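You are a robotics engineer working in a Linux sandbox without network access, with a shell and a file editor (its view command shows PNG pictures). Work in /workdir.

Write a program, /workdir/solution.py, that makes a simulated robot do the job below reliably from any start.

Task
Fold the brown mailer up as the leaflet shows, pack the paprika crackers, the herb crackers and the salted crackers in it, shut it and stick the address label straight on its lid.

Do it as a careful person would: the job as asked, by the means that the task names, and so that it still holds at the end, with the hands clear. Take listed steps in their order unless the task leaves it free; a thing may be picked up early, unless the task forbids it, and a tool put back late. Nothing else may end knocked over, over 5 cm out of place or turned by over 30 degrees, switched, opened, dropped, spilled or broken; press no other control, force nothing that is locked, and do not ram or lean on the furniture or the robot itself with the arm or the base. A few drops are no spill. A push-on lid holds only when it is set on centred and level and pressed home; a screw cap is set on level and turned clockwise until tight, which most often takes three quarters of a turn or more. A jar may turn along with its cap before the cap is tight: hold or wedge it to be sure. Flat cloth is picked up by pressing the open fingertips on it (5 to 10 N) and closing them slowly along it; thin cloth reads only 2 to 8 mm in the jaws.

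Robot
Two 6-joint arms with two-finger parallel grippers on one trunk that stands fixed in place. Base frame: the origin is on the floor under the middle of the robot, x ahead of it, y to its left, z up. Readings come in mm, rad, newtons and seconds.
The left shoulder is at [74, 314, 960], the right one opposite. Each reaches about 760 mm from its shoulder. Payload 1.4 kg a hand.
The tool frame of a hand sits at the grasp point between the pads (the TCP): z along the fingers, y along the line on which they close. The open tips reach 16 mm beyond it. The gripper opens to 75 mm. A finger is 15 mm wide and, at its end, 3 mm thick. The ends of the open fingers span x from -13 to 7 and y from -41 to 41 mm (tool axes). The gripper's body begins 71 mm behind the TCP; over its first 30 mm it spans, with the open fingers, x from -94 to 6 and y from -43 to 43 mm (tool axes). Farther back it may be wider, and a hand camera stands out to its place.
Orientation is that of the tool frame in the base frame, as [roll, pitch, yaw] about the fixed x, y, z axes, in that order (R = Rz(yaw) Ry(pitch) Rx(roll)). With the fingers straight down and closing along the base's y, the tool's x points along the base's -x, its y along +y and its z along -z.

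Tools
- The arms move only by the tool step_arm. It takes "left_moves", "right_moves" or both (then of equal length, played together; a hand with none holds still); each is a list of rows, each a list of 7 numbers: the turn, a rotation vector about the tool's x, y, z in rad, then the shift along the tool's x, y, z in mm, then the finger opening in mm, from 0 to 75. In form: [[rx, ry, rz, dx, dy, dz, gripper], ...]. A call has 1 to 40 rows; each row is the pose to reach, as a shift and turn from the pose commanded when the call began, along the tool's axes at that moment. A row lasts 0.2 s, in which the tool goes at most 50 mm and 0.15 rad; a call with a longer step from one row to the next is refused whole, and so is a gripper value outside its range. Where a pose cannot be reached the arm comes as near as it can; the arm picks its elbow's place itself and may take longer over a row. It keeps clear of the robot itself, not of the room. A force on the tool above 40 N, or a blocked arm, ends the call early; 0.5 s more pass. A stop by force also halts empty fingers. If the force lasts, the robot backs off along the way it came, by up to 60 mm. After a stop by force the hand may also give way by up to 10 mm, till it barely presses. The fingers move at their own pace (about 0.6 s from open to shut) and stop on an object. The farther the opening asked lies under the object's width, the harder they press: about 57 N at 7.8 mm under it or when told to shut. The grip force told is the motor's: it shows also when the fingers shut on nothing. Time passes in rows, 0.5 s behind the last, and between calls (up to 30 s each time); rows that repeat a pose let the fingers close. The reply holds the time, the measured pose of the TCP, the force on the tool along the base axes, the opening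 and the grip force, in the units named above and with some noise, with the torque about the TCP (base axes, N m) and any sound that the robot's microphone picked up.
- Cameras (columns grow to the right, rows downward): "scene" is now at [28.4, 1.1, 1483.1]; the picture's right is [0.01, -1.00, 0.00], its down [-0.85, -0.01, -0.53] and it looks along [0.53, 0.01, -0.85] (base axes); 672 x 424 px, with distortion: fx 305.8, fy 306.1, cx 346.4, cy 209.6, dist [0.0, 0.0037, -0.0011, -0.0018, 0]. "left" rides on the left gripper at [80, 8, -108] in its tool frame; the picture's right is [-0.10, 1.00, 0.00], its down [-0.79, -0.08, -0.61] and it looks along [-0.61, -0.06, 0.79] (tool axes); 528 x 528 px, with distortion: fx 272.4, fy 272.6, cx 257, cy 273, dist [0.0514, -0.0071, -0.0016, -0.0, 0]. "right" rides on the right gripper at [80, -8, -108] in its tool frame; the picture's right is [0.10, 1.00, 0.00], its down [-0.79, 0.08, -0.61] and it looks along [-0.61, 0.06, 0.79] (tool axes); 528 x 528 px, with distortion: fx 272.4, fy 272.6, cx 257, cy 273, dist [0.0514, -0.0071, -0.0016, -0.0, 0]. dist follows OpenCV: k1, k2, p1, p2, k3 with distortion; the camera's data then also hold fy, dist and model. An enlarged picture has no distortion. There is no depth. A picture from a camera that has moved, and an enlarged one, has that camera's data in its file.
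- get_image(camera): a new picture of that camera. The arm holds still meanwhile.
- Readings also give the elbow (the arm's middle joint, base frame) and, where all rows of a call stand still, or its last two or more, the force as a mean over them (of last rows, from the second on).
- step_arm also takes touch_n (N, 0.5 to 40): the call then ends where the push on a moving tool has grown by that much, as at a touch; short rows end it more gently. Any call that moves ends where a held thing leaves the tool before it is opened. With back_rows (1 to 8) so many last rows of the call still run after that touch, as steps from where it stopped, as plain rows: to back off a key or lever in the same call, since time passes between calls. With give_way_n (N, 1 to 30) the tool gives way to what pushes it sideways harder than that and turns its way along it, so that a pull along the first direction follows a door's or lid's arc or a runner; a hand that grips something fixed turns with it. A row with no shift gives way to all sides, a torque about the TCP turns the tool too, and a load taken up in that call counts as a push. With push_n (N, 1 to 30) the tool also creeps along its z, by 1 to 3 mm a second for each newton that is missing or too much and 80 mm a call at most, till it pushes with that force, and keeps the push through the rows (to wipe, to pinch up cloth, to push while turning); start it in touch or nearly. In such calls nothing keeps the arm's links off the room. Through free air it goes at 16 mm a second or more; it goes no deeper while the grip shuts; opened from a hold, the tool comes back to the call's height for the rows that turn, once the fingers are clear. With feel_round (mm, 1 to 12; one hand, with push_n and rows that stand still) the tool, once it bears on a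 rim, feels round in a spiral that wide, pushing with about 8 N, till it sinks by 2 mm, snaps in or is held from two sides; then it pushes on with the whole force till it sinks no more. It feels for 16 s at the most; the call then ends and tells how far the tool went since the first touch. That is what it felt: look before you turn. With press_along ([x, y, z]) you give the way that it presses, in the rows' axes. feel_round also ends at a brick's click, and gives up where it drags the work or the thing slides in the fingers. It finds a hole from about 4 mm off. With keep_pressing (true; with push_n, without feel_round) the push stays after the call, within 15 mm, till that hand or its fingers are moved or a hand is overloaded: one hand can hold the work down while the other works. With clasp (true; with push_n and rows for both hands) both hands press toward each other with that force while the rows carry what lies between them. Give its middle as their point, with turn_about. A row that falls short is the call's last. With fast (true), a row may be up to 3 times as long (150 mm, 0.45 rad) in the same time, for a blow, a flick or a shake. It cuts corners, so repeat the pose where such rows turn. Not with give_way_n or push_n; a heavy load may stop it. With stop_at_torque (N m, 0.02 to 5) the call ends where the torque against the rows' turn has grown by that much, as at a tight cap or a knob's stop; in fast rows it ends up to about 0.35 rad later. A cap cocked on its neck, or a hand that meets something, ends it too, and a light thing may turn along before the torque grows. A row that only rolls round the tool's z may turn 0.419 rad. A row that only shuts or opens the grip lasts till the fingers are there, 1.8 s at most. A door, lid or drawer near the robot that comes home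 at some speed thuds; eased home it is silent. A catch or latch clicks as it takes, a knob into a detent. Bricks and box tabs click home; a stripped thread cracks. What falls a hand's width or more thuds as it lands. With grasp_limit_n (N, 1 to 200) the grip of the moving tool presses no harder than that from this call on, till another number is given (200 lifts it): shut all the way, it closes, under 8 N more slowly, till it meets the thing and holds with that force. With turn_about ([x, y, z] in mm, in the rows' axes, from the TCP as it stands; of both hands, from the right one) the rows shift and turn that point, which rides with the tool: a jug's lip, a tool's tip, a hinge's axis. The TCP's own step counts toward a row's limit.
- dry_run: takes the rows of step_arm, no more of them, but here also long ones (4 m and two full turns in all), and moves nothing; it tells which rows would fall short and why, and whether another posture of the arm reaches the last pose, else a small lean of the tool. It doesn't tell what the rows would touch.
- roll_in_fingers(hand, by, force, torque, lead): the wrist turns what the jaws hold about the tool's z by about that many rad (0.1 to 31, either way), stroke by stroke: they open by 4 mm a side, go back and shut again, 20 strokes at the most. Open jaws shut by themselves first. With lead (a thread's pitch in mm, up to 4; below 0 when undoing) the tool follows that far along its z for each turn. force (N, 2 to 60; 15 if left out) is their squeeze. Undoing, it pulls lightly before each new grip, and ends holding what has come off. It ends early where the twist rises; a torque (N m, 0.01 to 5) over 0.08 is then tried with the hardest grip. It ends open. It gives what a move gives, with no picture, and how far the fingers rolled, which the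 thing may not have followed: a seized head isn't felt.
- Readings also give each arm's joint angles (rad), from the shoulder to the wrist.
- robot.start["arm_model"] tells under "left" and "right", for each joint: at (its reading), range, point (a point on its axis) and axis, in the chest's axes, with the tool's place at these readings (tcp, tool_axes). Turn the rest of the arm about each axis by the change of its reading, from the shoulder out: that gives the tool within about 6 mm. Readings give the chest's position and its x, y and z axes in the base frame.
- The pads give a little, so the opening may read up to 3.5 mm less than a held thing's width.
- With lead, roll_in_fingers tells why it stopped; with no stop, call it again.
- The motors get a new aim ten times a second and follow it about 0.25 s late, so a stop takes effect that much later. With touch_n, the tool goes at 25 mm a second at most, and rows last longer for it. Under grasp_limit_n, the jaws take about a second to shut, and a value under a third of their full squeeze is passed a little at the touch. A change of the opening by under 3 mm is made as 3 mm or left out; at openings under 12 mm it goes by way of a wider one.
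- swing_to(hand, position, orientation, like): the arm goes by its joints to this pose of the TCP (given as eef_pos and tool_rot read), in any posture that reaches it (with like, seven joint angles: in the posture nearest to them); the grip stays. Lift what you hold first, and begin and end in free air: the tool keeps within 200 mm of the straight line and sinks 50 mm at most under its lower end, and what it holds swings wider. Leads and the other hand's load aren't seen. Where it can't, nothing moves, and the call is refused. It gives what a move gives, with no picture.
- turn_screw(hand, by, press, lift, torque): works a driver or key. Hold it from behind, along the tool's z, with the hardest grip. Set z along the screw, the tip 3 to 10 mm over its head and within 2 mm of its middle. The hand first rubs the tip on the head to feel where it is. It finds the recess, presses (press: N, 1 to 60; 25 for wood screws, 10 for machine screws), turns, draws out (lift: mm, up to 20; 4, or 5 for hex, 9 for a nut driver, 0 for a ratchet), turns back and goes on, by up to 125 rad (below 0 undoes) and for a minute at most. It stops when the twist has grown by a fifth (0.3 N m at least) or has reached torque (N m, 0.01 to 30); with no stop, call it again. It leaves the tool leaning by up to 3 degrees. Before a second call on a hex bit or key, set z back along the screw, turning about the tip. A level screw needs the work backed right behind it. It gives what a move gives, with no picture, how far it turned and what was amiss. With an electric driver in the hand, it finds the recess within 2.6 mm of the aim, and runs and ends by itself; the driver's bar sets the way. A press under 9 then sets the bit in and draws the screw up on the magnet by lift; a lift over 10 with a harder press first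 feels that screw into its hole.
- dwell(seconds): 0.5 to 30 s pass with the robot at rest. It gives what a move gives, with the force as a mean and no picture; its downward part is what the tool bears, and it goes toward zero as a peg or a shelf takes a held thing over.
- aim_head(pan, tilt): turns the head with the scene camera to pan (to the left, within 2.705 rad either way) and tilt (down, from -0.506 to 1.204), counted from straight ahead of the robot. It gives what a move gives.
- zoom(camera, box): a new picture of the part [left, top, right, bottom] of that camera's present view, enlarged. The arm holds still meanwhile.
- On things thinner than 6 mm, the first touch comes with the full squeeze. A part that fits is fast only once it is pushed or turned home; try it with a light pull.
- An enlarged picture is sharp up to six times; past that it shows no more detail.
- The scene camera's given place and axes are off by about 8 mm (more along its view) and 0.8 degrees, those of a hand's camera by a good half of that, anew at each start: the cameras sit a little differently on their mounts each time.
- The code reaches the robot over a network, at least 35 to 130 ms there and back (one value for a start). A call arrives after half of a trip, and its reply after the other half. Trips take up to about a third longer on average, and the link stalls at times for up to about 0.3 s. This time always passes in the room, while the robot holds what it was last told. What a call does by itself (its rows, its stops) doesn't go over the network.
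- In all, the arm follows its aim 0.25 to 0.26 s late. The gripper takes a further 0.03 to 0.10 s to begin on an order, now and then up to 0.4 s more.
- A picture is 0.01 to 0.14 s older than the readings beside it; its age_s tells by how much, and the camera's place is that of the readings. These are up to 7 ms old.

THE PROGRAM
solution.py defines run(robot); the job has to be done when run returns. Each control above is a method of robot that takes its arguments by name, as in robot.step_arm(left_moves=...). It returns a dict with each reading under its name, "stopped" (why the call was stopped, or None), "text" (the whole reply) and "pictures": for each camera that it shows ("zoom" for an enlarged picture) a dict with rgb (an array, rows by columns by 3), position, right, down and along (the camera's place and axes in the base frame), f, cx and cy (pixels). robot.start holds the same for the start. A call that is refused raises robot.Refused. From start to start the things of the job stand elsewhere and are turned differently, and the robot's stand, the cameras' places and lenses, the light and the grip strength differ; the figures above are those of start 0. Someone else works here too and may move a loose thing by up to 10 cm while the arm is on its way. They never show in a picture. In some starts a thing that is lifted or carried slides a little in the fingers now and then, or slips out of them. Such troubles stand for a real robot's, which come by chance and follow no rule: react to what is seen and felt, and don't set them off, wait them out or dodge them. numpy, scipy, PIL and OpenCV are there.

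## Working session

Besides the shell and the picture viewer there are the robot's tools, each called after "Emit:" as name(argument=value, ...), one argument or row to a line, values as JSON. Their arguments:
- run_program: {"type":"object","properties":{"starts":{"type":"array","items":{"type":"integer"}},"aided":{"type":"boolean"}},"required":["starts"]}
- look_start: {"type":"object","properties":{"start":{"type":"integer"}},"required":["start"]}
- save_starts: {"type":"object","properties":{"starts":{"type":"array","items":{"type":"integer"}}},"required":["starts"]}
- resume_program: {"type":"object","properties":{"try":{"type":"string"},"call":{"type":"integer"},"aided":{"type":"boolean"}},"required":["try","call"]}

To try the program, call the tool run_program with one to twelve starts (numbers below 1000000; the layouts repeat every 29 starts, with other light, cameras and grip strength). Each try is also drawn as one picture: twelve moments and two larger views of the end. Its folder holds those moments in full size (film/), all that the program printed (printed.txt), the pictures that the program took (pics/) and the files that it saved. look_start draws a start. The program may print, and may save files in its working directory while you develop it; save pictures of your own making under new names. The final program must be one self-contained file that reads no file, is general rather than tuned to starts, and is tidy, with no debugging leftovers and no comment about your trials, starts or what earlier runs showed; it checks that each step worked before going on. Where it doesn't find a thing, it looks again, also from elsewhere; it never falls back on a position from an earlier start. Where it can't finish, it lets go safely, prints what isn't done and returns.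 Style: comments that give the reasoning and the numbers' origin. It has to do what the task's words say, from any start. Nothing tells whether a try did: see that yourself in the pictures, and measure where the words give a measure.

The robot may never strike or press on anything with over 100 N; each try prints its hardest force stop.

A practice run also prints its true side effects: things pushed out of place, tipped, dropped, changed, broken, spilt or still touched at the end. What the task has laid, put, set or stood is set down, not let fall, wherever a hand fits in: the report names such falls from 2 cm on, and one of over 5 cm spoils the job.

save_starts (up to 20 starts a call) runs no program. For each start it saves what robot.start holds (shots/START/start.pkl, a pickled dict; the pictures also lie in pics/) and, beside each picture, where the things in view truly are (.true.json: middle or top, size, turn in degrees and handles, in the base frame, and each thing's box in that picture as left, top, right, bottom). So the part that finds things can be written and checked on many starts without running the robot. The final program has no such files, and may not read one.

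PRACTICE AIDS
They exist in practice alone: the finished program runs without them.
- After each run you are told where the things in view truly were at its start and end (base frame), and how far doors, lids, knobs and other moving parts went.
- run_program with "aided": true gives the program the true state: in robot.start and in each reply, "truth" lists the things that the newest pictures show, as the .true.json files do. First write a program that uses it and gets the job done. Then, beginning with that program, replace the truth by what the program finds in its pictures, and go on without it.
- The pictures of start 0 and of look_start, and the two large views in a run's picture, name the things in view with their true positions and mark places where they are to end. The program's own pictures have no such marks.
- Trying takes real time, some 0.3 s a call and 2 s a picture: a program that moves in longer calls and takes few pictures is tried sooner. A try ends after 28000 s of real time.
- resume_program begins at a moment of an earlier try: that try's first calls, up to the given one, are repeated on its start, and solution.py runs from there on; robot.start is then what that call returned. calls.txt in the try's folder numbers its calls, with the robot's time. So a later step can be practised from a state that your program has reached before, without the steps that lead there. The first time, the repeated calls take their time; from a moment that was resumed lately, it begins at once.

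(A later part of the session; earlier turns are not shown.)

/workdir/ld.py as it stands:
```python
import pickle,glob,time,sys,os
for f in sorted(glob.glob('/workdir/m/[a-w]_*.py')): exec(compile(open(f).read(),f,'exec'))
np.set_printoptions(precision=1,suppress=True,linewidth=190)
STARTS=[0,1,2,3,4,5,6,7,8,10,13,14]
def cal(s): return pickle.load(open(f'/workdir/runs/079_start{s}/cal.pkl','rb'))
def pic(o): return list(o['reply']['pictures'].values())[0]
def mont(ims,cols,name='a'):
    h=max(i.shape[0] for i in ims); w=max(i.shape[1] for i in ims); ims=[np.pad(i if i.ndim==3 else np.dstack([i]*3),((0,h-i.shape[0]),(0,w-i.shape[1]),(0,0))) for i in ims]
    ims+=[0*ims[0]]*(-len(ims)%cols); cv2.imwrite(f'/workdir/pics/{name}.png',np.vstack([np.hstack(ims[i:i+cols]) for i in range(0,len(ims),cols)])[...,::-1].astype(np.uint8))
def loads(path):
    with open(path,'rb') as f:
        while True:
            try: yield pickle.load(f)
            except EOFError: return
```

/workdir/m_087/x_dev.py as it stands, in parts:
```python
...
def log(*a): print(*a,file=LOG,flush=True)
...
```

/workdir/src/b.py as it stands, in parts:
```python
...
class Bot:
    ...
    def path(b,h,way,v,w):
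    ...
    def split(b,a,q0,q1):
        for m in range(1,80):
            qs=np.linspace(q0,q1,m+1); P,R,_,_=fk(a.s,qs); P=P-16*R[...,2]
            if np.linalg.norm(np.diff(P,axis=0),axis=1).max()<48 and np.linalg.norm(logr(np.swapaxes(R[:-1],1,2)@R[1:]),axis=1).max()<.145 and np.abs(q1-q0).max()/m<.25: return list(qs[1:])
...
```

```bash
cd /workdir && cat m/i_pack.py
```

```text
# ------------------------------------------------------------------ packing

# The boxes lie side by side, clear of the walls where the lid's wings and tuck flap go in.
# The middle one goes first, since the fingers need a free side to open in.
SLOTS = (0, -49, 49)
PACKER = 'left'  # the tray stands on the left
BOX_WIDTH = 37, 46  # what the jaws read on a box


def box_grip(P, R):
    """For a box with the middle of its underside at P: the hand leans back, away from the upright lid."""
    return at(P + R @ [5, 0, 7], R @ rot(Y, -35) @ DOWN, 62)


def slot_grip(y):
    """At the sides the hand rolls inward a little, so that its outer finger clears the wall."""
    return opened(box_grip(np.array([4, y, CARD + 2.5 * abs(np.sign(y))]), rot(X, 7 * np.sign(y))), 0)


def set_in(job, y):
    grip = slot_grip(y)
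    approach(job, PACKER, shifted(grip, [-25, 0, 100]))
    job.expect_grip(PACKER, *BOX_WIDTH)
    job.go({PACKER: [shifted(grip, [-20, 0, 70]), shifted(grip, 15 * Z)]}, 20)
    job.go({PACKER: [grip, at(force=-Z)]}, 5)
    # The left wing will lean in by 14 degrees, so the open jaws nudge the left box out of its way.
    P = grip.P - 9 * Y * (y > 0)
    job.go({PACKER: [at(opening=47)] * 3 + [at(P)] * 2 + [at(P + [-15, 0, 60]), at(P + [-40, 0, 95])]}, 20)


def best_grip(job, box):
    """The better of the two ways round to grip a box (x, y, height of its underside, turn); None if neither does."""
    P, best = job.axes.T @ (box[:3] - job.origin), (None, 8)
    for turn in (0, 180):
        grip = box_grip(P, rot(Z, box[3] + turn - job.place[2]))
        q, room = job.arms[PACKER].solve(job.origin + (grip.P + [[0, 0, 0], [0, 0, 55]]) @ job.axes.T, job.axes @ grip.R)
        card_gap = hand_gap(grip.P + [[0, 0, 0], [0, 0, 55]], grip.R, 62, card_points(job.angles, ['base'])).min()
        score = min(150 * room.min(), 25, card_gap, job.arms[PACKER].trunk_gap(q[0], 62, NO_LOAD) - 5) - grip.R[0, 0]
        best = max(best, (grip, score), key=lambda pair: pair[1])
    return best[0]


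def pull_closer(job, box):
    """A box beyond the grip's reach is raked toward the robot; leaning forward, the arm reaches further."""
    R = rot(Z, (box[3] + 135) % 90 - 45 - job.place[2])
    depth = CRACKERS[0] if abs(cos(box[3])) > 0.7 else CRACKERS[1]
    P = job.axes.T @ (box[:3] - job.origin) + R @ [depth / 2 + 14, 0, 8]
    rake = at(P, R @ rot(Y, -42) @ DOWN, 32)
    job.move(PACKER, shifted(rake, [-15, 0, 45]))
    job.go({PACKER: [shifted(rake, 16 * Z), rake]}, 8)
    end = shifted(rake, -R[:, 0] * np.clip(box[0] - 535, 40, 130))
    job.go({PACKER: [end, shifted(end, [12, 0, 8]), shifted(end, [12, 0, 60])]}, 12)


def pick_box(job):
    """Take up the next box; one that is out of reach waits till those in front of it are gone."""
    job.overview()
    job.locate_tray()
    boxes = {name: job.find_box(name) for name in BOXES if name not in job.packed}
    boxes = {name: box for name, box in boxes.items() if box is not None}
    if not boxes:
        raise Trouble('the remaining crackers are not to be seen')
    grips = {name: best_grip(job, box) for name, box in boxes.items()}
    name = next((name for name in grips if grips[name]), None)
    if name is None:
        return pull_closer(job, min(boxes.values(), key=lambda box: box[0]))
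    box, grip, arm = boxes[name], grips[name], job.arms[PACKER]
    for _ in range(3):
        job.move(PACKER, shifted(grip, 55 * Z))
        seen = job.find_box_below(name, box)
        grip = best_grip(job, seen)
        if not grip:
            raise Trouble(f'the {name} crackers have got out of reach')
        box, moved = seen, norm(seen[:2] - box[:2])
        if moved < 15:
            break
    job.go({PACKER: [shifted(grip, 25 * Z), grip]}, 15)
    job.go({PACKER: [opened(grip, 0)] * 2}, grasp_limit_n=12)  # holds 25 g well and does not dent the box
    job.expect_grip(PACKER, *BOX_WIDTH)
    arm.burden = Burden(name, 45, arm.row.q)
    job.go({PACKER: [at(grip.P + 60 * Z)]}, 20)


def packing_poses(job):
    job.release()
    job.tray_room = 100  # the hand leans 70 mm over the tray's side to pick a box that lies crosswise
    for y in SLOTS:
        set_in(job, y)
    job.release()
    hold_lid(job, CLOSER)


def pack_one(job):
    arm = job.arms[PACKER]
    if any(job.holds.values()):
        bring(job, packing_poses)
        job.release()
    if not arm.burden:
        job.park()
        job.look()
        pick_box(job)
    if arm.burden:
        slot = next(y for y in SLOTS if y not in job.packed.values())
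        set_in(job, slot)
        job.packed[arm.burden.name], arm.burden = slot, None
        job.park()
        job.check_packed()


# ------------------------------------------------------------------ the lid

HINGE = np.array([WALL_X, 0, CARD / 2 + LID_X - WALL_X])  # of the lid, once the back wall stands
LID_TOP = HINGE[2] + CARD / 2
WING_GRIP = 62, 110, 64  # up, y and slant for lid_grip
WING_CREASED = 28.0  # a wing that rests this far forward can be pushed the rest of the way


def twist_flap(job, hand, flap, grip, furthest, force=(0, 0, 0)):
    """Grip a flap of the upright lid (at up, y and slant, as for lid_grip) and turn it about its crease."""
    def way(angle):
        return lid_grip(hand, flap, {flap: angle}, *grip)
    take(job, hand, way(job.angles[flap]), flap, 34, 55)
    job.go({hand: [loaded(way(angle), force) for angle in np.linspace(job.angles[flap], furthest, 7)[1:]]}, turn=0.13)
    job.go({hand: [way(furthest * share) for share in (0.85, 0.7, 0.56)]}, turn=0.13)
    let_go(job, hand, 24, 45)
    job.angles[flap] = furthest / 2


def hold_lid(job, hand):
    job.look('lid', hand + ' wing')
    if job.angles[hand + ' wing'] < WING_CREASED:
        take(job, hand, lid_grip(hand, 'lid', job.angles, 60, 72, 65), 'lid', 36, 80)
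        job.go({hand: [lid_grip(hand, 'lid', {}, 60, 72, 65)]})
    else:  # on a second try the wing is in the way of that grip, so it is gripped along with the lid
        take_front(job, other(hand))
        bear(job, other(hand))
        fold_wing(job, hand, job.angles['lid'])
        job.go({hand: [lid_pinch(hand, 60)]})
        let_go(job, other(hand))
        job.move(other(hand))
    job.angles['lid'] = 0


def lid_pinch(hand, y, opening=0, push=0, lid=0):
    """Jaws round the lid from its side, the rear finger close behind it. The closer grips high enough for its
    camera to pass over the feeder, the other hand low enough to stay clear of the folding tuck flap."""
    up, y, slant = (62, y + 6, 65) if hand == CLOSER else (50, y, 74)
    way = lid_grip(hand, 'lid', {'lid': lid}, up, y, slant, max(0, opening / 2 - 8.5))
    return at(way.P, way.R, opening, -SIDE[hand] * push * Y)


def fold_wing(job, hand, lid=0):
    """A wing has to rest beyond square to pass inside the side wall, so it is creased and then squeezed flat on the lid."""
    wing, pinch = hand + ' wing', partial(lid_pinch, hand, lid=lid)
    if job.angles[wing] < WING_CREASED:
        twist_flap(job, hand, wing, WING_GRIP, 93, -1.5 * Z)
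        job.go({hand: [drawn_back(lid_grip(hand, wing, {wing: 25}, *WING_GRIP), 60, 30), pinch(145, 36)]}, 20, 0.13)
    else:
        job.move(hand, pinch(150, 36))
    job.look()
    job.go({hand: [pinch(140, 36), pinch(112, 36, 1), pinch(85, 36, 3.5), pinch(60, 36, 3)]}, 12)
    job.go({hand: [pinch(60, 18, 1)] * 2 + [pinch(60)] * 3})
    job.expect_grip(hand, 5, 14)
    job.angles[wing], job.holds[hand] = 172, 'lid and wing'


def lid_axes(slope, tuck):
    """For a lid that slopes up toward the robot: its far crease, the lid's and the tuck flap's direction and outer normal."""
    along, out = np.array([-cos(slope), 0, sin(slope)]), np.array([sin(slope), 0, cos(slope)])
    return (HINGE + (TUCK_X - LID_X) * along, along, out,
            along * cos(tuck) - out * sin(tuck), along * sin(tuck) + out * cos(tuck))


def across_lid(hand, tilt):
    """Jaws that close along x, tilted toward the robot; leaning aside makes room for the other hand."""
    return rot(Y, -tilt) @ rot(X, -SIDE[hand] * 15) @ rot(Z, -SIDE[hand] * 90) @ DOWN


def knee(hand, slope, tuck, on_lid, on_flap, force=(0, 0, 0)):
    """Astride the tuck flap's crease: one fingertip on the lid, one on the flap, so far from the crease."""
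    crease, along, out, flap, flap_out = lid_axes(slope, tuck)
    rear, fore = crease - on_lid * along + CARD / 2 * out, crease + on_flap * flap + CARD / 2 * flap_out
    span = rear - fore
    tilt = max(6, np.degrees(np.arctan2(span[2], span[0])))
    return at(fore + norm(span) / 2 * rot(Y, -tilt) @ X + SIDE[hand] * 12 * Y, across_lid(hand, tilt), norm(span), force)


def fold_tuck(job, hand):
    """The holder lowers the lid; the other hand then bends the tuck flap well past square."""
    holder = other(hand)

    def held(way, newtons, pushed=at(Z)):
        force = -newtons * Z - pushed.load[:3] * [0.5, 0, 0.5]
        moment = np.cross(way.P - HINGE, force) + np.cross(pushed.P - HINGE, pushed.load[:3])
        return loaded(way, force, -(0.14 + moment[1] / 1000) * Y)  # 0.14 N m keeps the lid's own crease bent
    job.go({holder: [held(lid_pinch(holder, 60, lid=lid), 6) for lid in np.linspace(5, 53, 6)]})
    job.angles['lid'] = 53
    job.look('lid', 'tuck')
    slope, tuck, grip = 90 - job.angles['lid'], job.angles['tuck'], job.aim(holder)
    job.move(hand, drawn_back(knee(hand, slope, tuck, 24, 38), 45))
    job.go({hand: [drawn_back(knee(hand, slope, tuck, 24, 38), 4)]}, 15)
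    ways = []
    for angle, on_lid, on_flap, lid_push, flap_push in (
            (tuck, 24, 38, 1, 0), (tuck + 8, 24, 38, 1.5, 2), (55, 24, 38, 1.5, 3), (65, 24, 38, 1.5, 3.5), (75, 24, 38, 1.5, 3.5),
            (85, 26, 38, 1.5, 3), (95, 28, 37, 2, 2.5), (105, 30, 35, 2, 2), (120, 34, 34, 3, 2)):
        _, _, out, _, flap_out = lid_axes(slope, angle)
        ways.append(knee(hand, slope, max(angle, tuck), on_lid, on_flap, -lid_push * out - flap_push * flap_out))
    job.go({hand: ways, holder: [held(grip, 8, way) for way in ways]}, 6)
    job.go({hand: [drawn_back(ways[-1], 60, 60)], holder: [held(grip, 4)]}, 15)
    job.angles['tuck'] = 53
    job.move(hand)
    drop_lid(job, holder)


def drop_lid(job, hand):
    """Let go near where the lid comes to rest, or it and its wing would clamp the open jaws."""
    grip = lid_pinch(hand, 60, lid=20)
    job.go({hand: [lid_pinch(hand, 60, lid=(job.angles['lid'] + 23) / 2), grip]})
    job.go({hand: [opened(shifted(grip, -12 * X), 36)] * 3 + [drawn_back(shifted(grip, -12 * X), 90, 36)]}, 15)
    job.holds[hand] = None
    job.angles.update({'lid': 25, hand + ' wing': 103})


def leave_lid(job, hand):
    job.go({hand: [lid_pinch(hand, 60, 24)] * 2 + [lid_pinch(hand, 90, 30), lid_pinch(hand, 150, 30)]}, 20)
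    job.holds[hand], job.angles[hand + ' wing'] = None, 103


def fold_lid_flaps(job, closer):
    """The closer holds the lid at first; the hands then take turns, each holding while it squeezes its wing."""
    second = other(closer)
    bear(job, closer, 5)
    job.look('tuck', 'left wing', 'right wing')
    if job.angles['tuck'] < 28:
        twist_flap(job, second, 'tuck', (TUCK_X - LID_X + 30, 42, 42), 74)
    fold_wing(job, second)
    bear(job, second, 6)
    if job.holds[closer] == 'lid':
        let_go(job, closer, 30, 75)
        job.look(closer + ' wing')
        fold_wing(job, closer)
    leave_lid(job, closer)
    fold_tuck(job, closer)


def prepare_lid(job):
    job.release()
    job.go({PACKER: [at(opening=30)]}, grasp_limit_n=200)
    hold_lid(job, CLOSER)
    bring(job, lambda job: (fold_lid_flaps(job, CLOSER), close_lid(job, CLOSER), job.park(), stick_label(job)))
    fold_lid_flaps(job, CLOSER)
    job.park()
    job.look('lid', 'tuck')


def close_lid(job, hand):
    """Pushing the tuck flap toward the lid's hinge folds it without lowering the lid; so it gets behind the front wall."""
    helper, s = other(hand), SIDE[hand]
    slope, tuck = 90 - job.angles['lid'], job.angles['tuck']

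    def push(slope, tuck, on_lid, on_flap, ahead, down):
        return knee(hand, slope, tuck, on_lid, on_flap, (ahead, 0, -down))

    def backstop(gap, newtons=0):
        return at([WALL_X + 7.5 + gap, s * 12, 42], rot(Y, -8) @ rot(X, s * 58) @ rot(Z, s * 90) @ DOWN, 0, -newtons * X)

    def press(slope, tilt, on_lid, opening, newtons, gap=0):
        crease, along, out, _, _ = lid_axes(slope, 0)
        P = crease - on_lid * along + (CARD / 2 + gap) * out - opening / 2 * rot(Y, -tilt) @ X + s * 12 * Y
        return at(P, across_lid(hand, tilt), opening, -newtons * out)
    approach(job, hand, drawn_back(push(slope, tuck, 24, 40, 0, 0), 40))
    job.go({hand: [drawn_back(push(slope, tuck, 24, 40, 0, 0), 4)]}, 20)
    job.go({hand: [push(slope, tuck, 24, 40, 0, 1), push(slope / 2 + 19, tuck + 8, 24, 40, 0, 2),
                   push(38, tuck + 12, 24, 40, 0, 2)]}, 8)
    job.angles.update(lid=54, tuck=tuck + 10)
    job.move(helper, backstop(25))
    job.go({helper: [backstop(2)]}, 10)
    stages = ((37, 80, 25, 39, 1, 2), (36, 92, 27, 38, 2.5, 2), (35, 102, 30, 37, 3.5, 1.5), (35, 110, 32, 36, 4.5, 1.5),
              (29, 110, 32, 34, 4.5, 2), (24, 110, 32, 30, 4.5, 2), (19, 108, 30, 25, 4, 2.5))
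    job.go({hand: [push(*stage) for stage in stages], helper: [backstop(0, stage[4]) for stage in stages]}, 5)
    job.go({hand: [push(19, 108, 30, 25, 0, 2.5), press(19, 25, 28, 55, 3), press(10, 22, 25, 75, 4), press(0, 22, 22, 75, 6),
                   press(0, 22, 22, 75, 9)], helper: [backstop(0)] * 2 + [backstop(15)]}, 6)
    job.go({hand: [press(0, 22, 22, 75, 0), press(0, 22, 22, 75, 0, 70)]}, 12)
    job.angles.update(lid=90, tuck=89)


def dab(job, hand, points, newtons):
    """Press a fingertip on each of these points of the lid."""
    approach(job, hand, at(points[0] + 25 * Z, rot(X, -SIDE[hand] * 20) @ rot(Y, -10) @ DOWN, 0))
    for P in points:
        job.go({hand: [at(P + 12 * Z), at(P + 4 * Z)] + pressing(P, newtons) + [at(P), at(P + 12 * Z)]}, 12)


def shut(job):
    job.release()
    if job.angles['lid'] < 75:
        close_lid(job, CLOSER)
    else:  # the tuck flap is in, but not right down
        dab(job, CLOSER, [np.array([-35, y, LID_TOP]) for y in (-50, 0, 50)], 12)
    job.park()
    job.look('lid')


# ------------------------------------------------------------------ the label

CLOSER = LABELLER = 'right'  # the feeder stands on the right
LABEL_SPOT = np.array([2, -20, LID_TOP])  # as on the leaflet, beside the print on the lid
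BITE = 25.0  # the fingertips grip this far in front of the label's middle, on the part that overhangs the feeder
LABEL_TILT = 30.0  # of the fingers, as the label is laid on; it keeps the hand above the front wall


def label_grip(middle, axes, tilt):
    """Jaws above and below the label; with the camera on the right, the wrist stays clear of its limit."""
    return at(middle - BITE * axes[:, 0], axes @ rot(Y, tilt) @ frame(X, -Z), 0)


def peel_label(job):
    hand, arm = LABELLER, job.arms[LABELLER]
    for _ in range(3):
        place = job.find_label()
        middle = job.axes.T @ [*(place - job.place)[:2], FEEDER[2]]
        grips = [label_grip(middle, rot(Z, place[2] - job.place[2]), tilt) for tilt in (30, 40, 50, 60)]
        # A flat grip bends the label least, but near the shoulder only a steep one can be reached.
        grip = max(grips, key=lambda way: min(0.15, arm.solve(job.origin + job.axes @ drawn_back(way, 45).P,
                                                              job.axes @ way.R)[1]))
        job.move(hand, drawn_back(grip, 45, 44))
        if norm(job.find_label()[:2] - place[:2]) < 3:
            break
    job.go({hand: [opened(grip, 44)] + [grip] * 3}, 10)
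    arm.burden = Burden('label', 70, arm.row.q)
    job.go({hand: [shifted(grip, [-3, 0, 12]), shifted(grip, [-5, 0, 30])]}, 5)
    job.go({hand: [shifted(grip, [-5, 0, 90])]}, 15)


def stick_label(job):
    """The label's far end touches first; the other hand holds it down while the sticky jaws come away."""
    hand, helper = LABELLER, other(LABELLER)
    grip = label_grip(LABEL_SPOT, np.eye(3), LABEL_TILT)
    finger = at(LABEL_SPOT + [21, 14, 0], rot(X, -50) @ rot(Y, -5) @ rot(Z, -90) @ DOWN, 0)
    approach(job, hand, shifted(grip, [5, 0, 75]))
    job.go({hand: [shifted(grip, [8, 0, 48])]}, 8)
    slip = job.label_in_jaws(hand)
    if slip is not None and (np.abs(slip) > (6, 6, 3)).any():  # less than that is the measurement's own error
        grip = turned(shifted(grip, -slip * [1, 1, 0]), rot(rot(Y, LABEL_TILT) @ Z, -slip[2]), LABEL_SPOT)
        job.go({hand: [shifted(grip, [8, 0, 48])] * 2}, 8)
    job.go({hand: [shifted(grip, [8, 0, 36])]}, 8)
    job.go({hand: [shifted(grip, [4, 0, 20]), shifted(grip, [1, 0, 6])]}, 4)
    job.move(helper, shifted(finger, [0, 20, 50]))
    job.go({helper: [shifted(finger, 10 * Z)]}, 15)
    job.go({helper: pressing(finger.P, 9)}, 3)
    job.arms[hand].burden = None
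    job.go({hand: [at(opening=8)] * 2 + [at(grip.P + [-10, 0, 8]), at(grip.P + [-35, 0, 12])]}, 4)
    job.go({hand: [at(grip.P + [-42, -20, 55])], helper: [finger, shifted(finger, 12 * Z)]}, 15)
    job.move(hand)


def put_label_on(job):
    if not job.arms[LABELLER].burden:
        job.park()
        job.look()
        if job.find_label_on_lid() is None:
            peel_label(job)
    if job.arms[LABELLER].burden:
        stick_label(job)
    dab(job, other(LABELLER), [LABEL_SPOT + x * X for x in (32, 16, 0, -16, -32)], 7)  # from the end that sticks already
    job.park()
    job.look()
    place = job.find_label_on_lid()
    if place is None:
        raise Trouble('the label is not on the lid')
    job.labelled = True
    print(f'The label lies {abs(place[2] - job.place[2]):.1f} degrees from straight.')
```

```bash
cd /workdir && python3 - <<'E'
exec(open('ld.py').read())
ims=[]
for s in (59,65,68,69,60,72):
    fs=sorted(glob.glob(f'runs/087_start{s}/pics/*.png'))
    L=open(f'runs/087_start{s}/log.txt').read().split('\n')
    n=[int(l.split()[0]) for l in L if 'peel_label/move' in l][0]
    c=[f for f in fs if n<int(os.path.basename(f)[:3])<=n+3]
    print(s,n,c)
    ims.append(cv2.imread(c[-1] if 'zoom' in c[-1] else c[0])[...,::-1])
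mont(ims,3)
E
```

```text
59 338 ['runs/087_start59/pics/341_zoom.png']
65 341 []Traceback (most recent call last):
  File "<stdin>", line 9, in <module>
IndexError: list index out of range
```

View /workdir/pics/a.png

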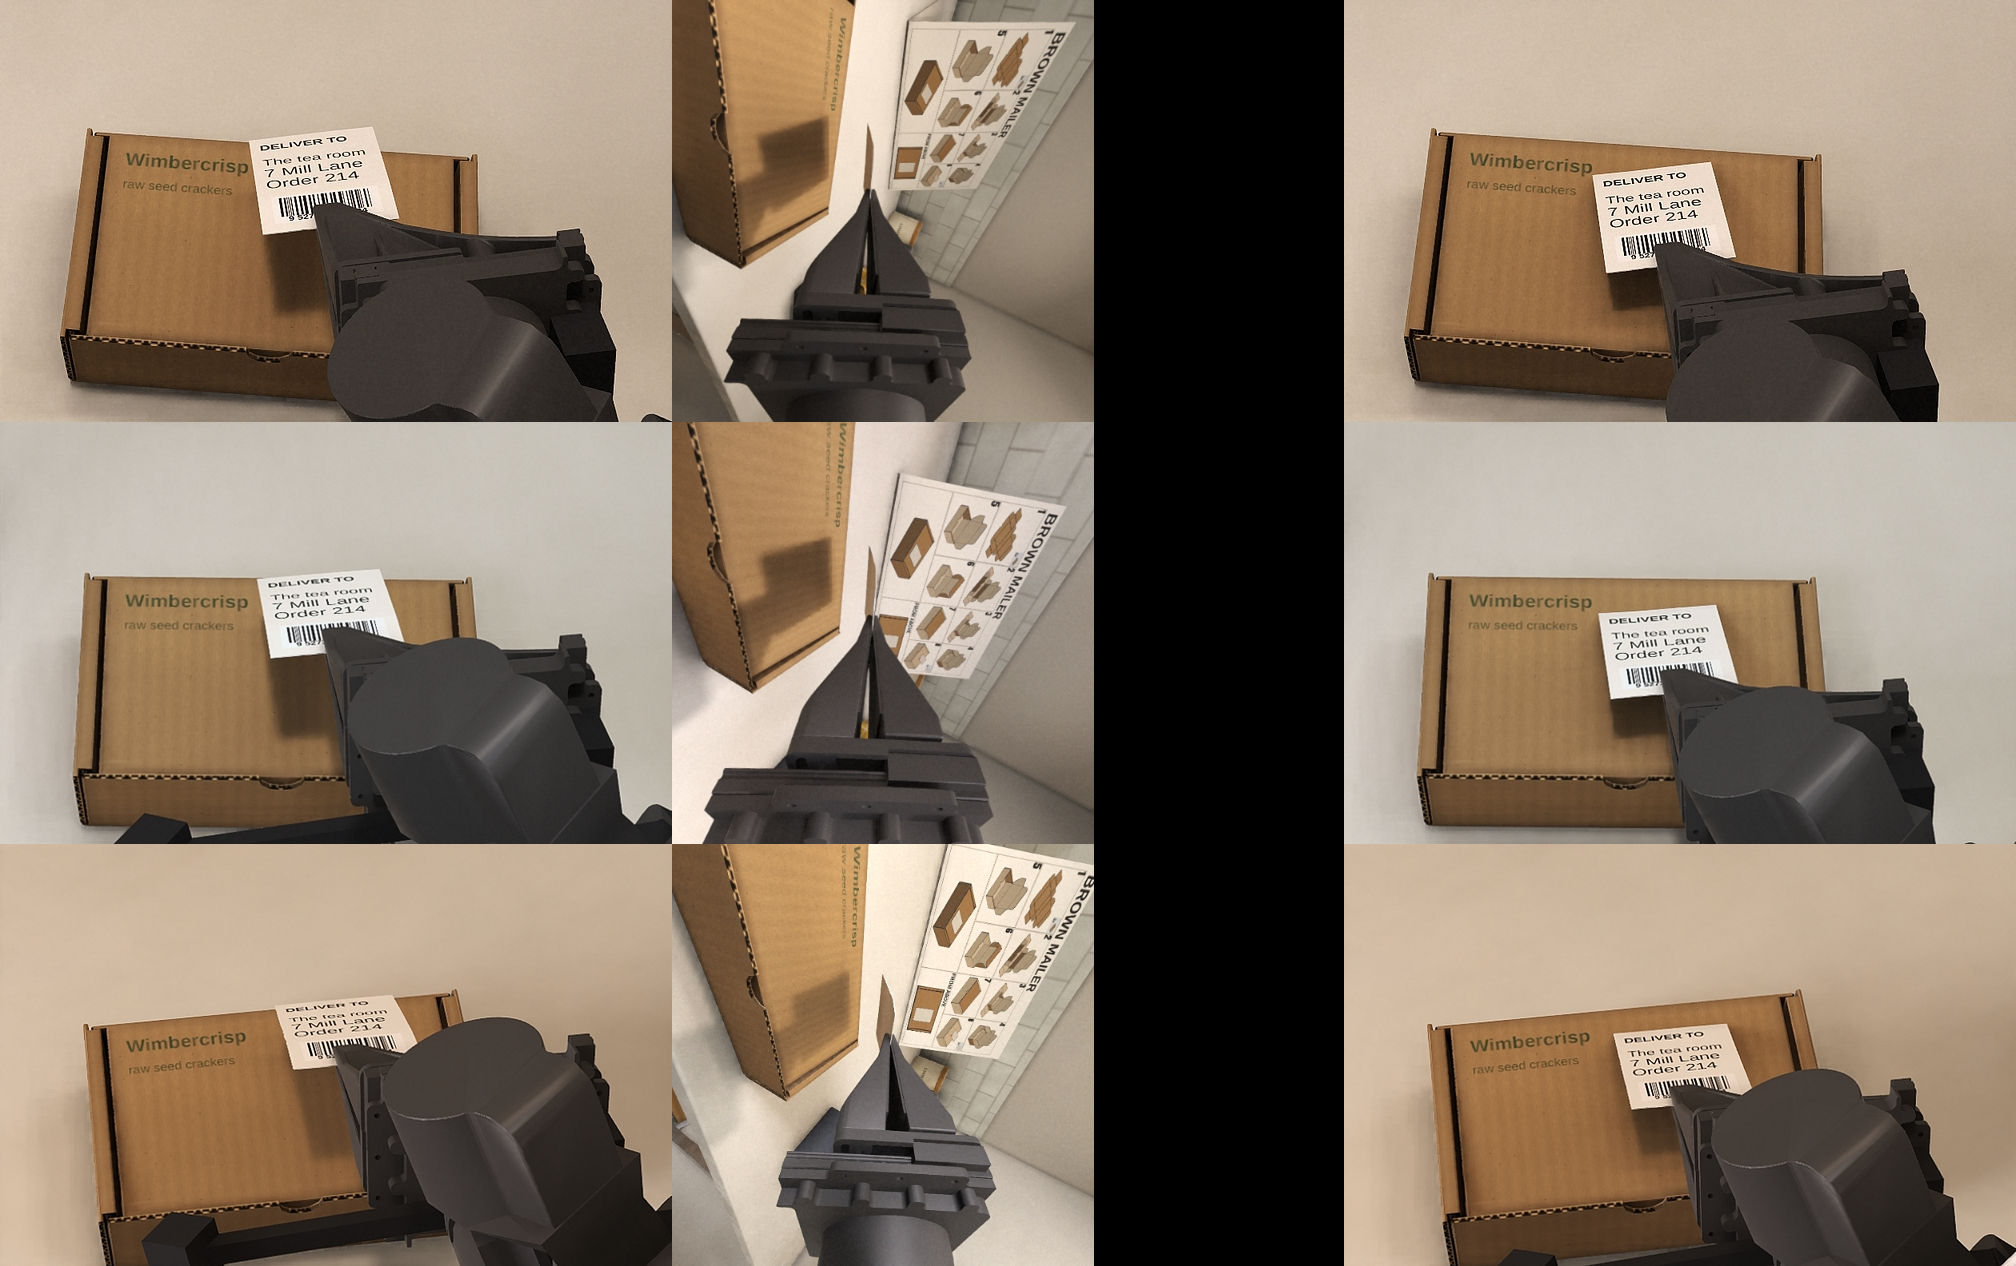

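```bash
cd /workdir && python3 - <<'E'
exec(open('ld.py').read())
ims=[]
for s in (59,65,68,69):
    fs=sorted(glob.glob(f'runs/087_start{s}/pics/*.png'))
    print(s,[os.path.basename(f) for f in fs[-14:]])
    sc=[f for f in fs if 'scene' in f][-1]; k=fs.index(sc)
    ims+= [cv2.resize(cv2.imread(f)[...,::-1],None,fx=.7,fy=.7) for f in (sc,fs[k+1])]
mont(ims,4)
E
```

```text
59 ['410_scene.png', '411_zoom.png', '413_scene.png', '414_zoom.png', '415_zoom.png', '421_zoom.png', '422_zoom.png', '423_zoom.png', '424_scene.png', '425_zoom.png', '427_scene.png', '428_zoom.png', '429_zoom.png', '435_zoom.png']
65 ['412_scene.png', '413_zoom.png', '415_scene.png', '416_zoom.png', '417_zoom.png', '423_zoom.png', '424_zoom.png', '425_zoom.png', '426_scene.png', '427_zoom.png', '429_scene.png', '430_zoom.png', '431_zoom.png', '437_zoom.png']
68 ['427_scene.png', '428_zoom.png', '430_scene.png', '431_zoom.png', '432_zoom.png', '438_zoom.png', '439_zoom.png', '440_zoom.png', '441_scene.png', '442_zoom.png', '444_scene.png', '445_zoom.png', '446_zoom.png', '452_zoom.png']
69 ['407_scene.png', '408_zoom.png', '410_scene.png', '411_zoom.png', '412_zoom.png', '418_zoom.png', '419_zoom.png', '420_zoom.png', '421_scene.png', '422_zoom.png', '424_scene.png', '425_zoom.png', '426_zoom.png', '432_zoom.png']
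```

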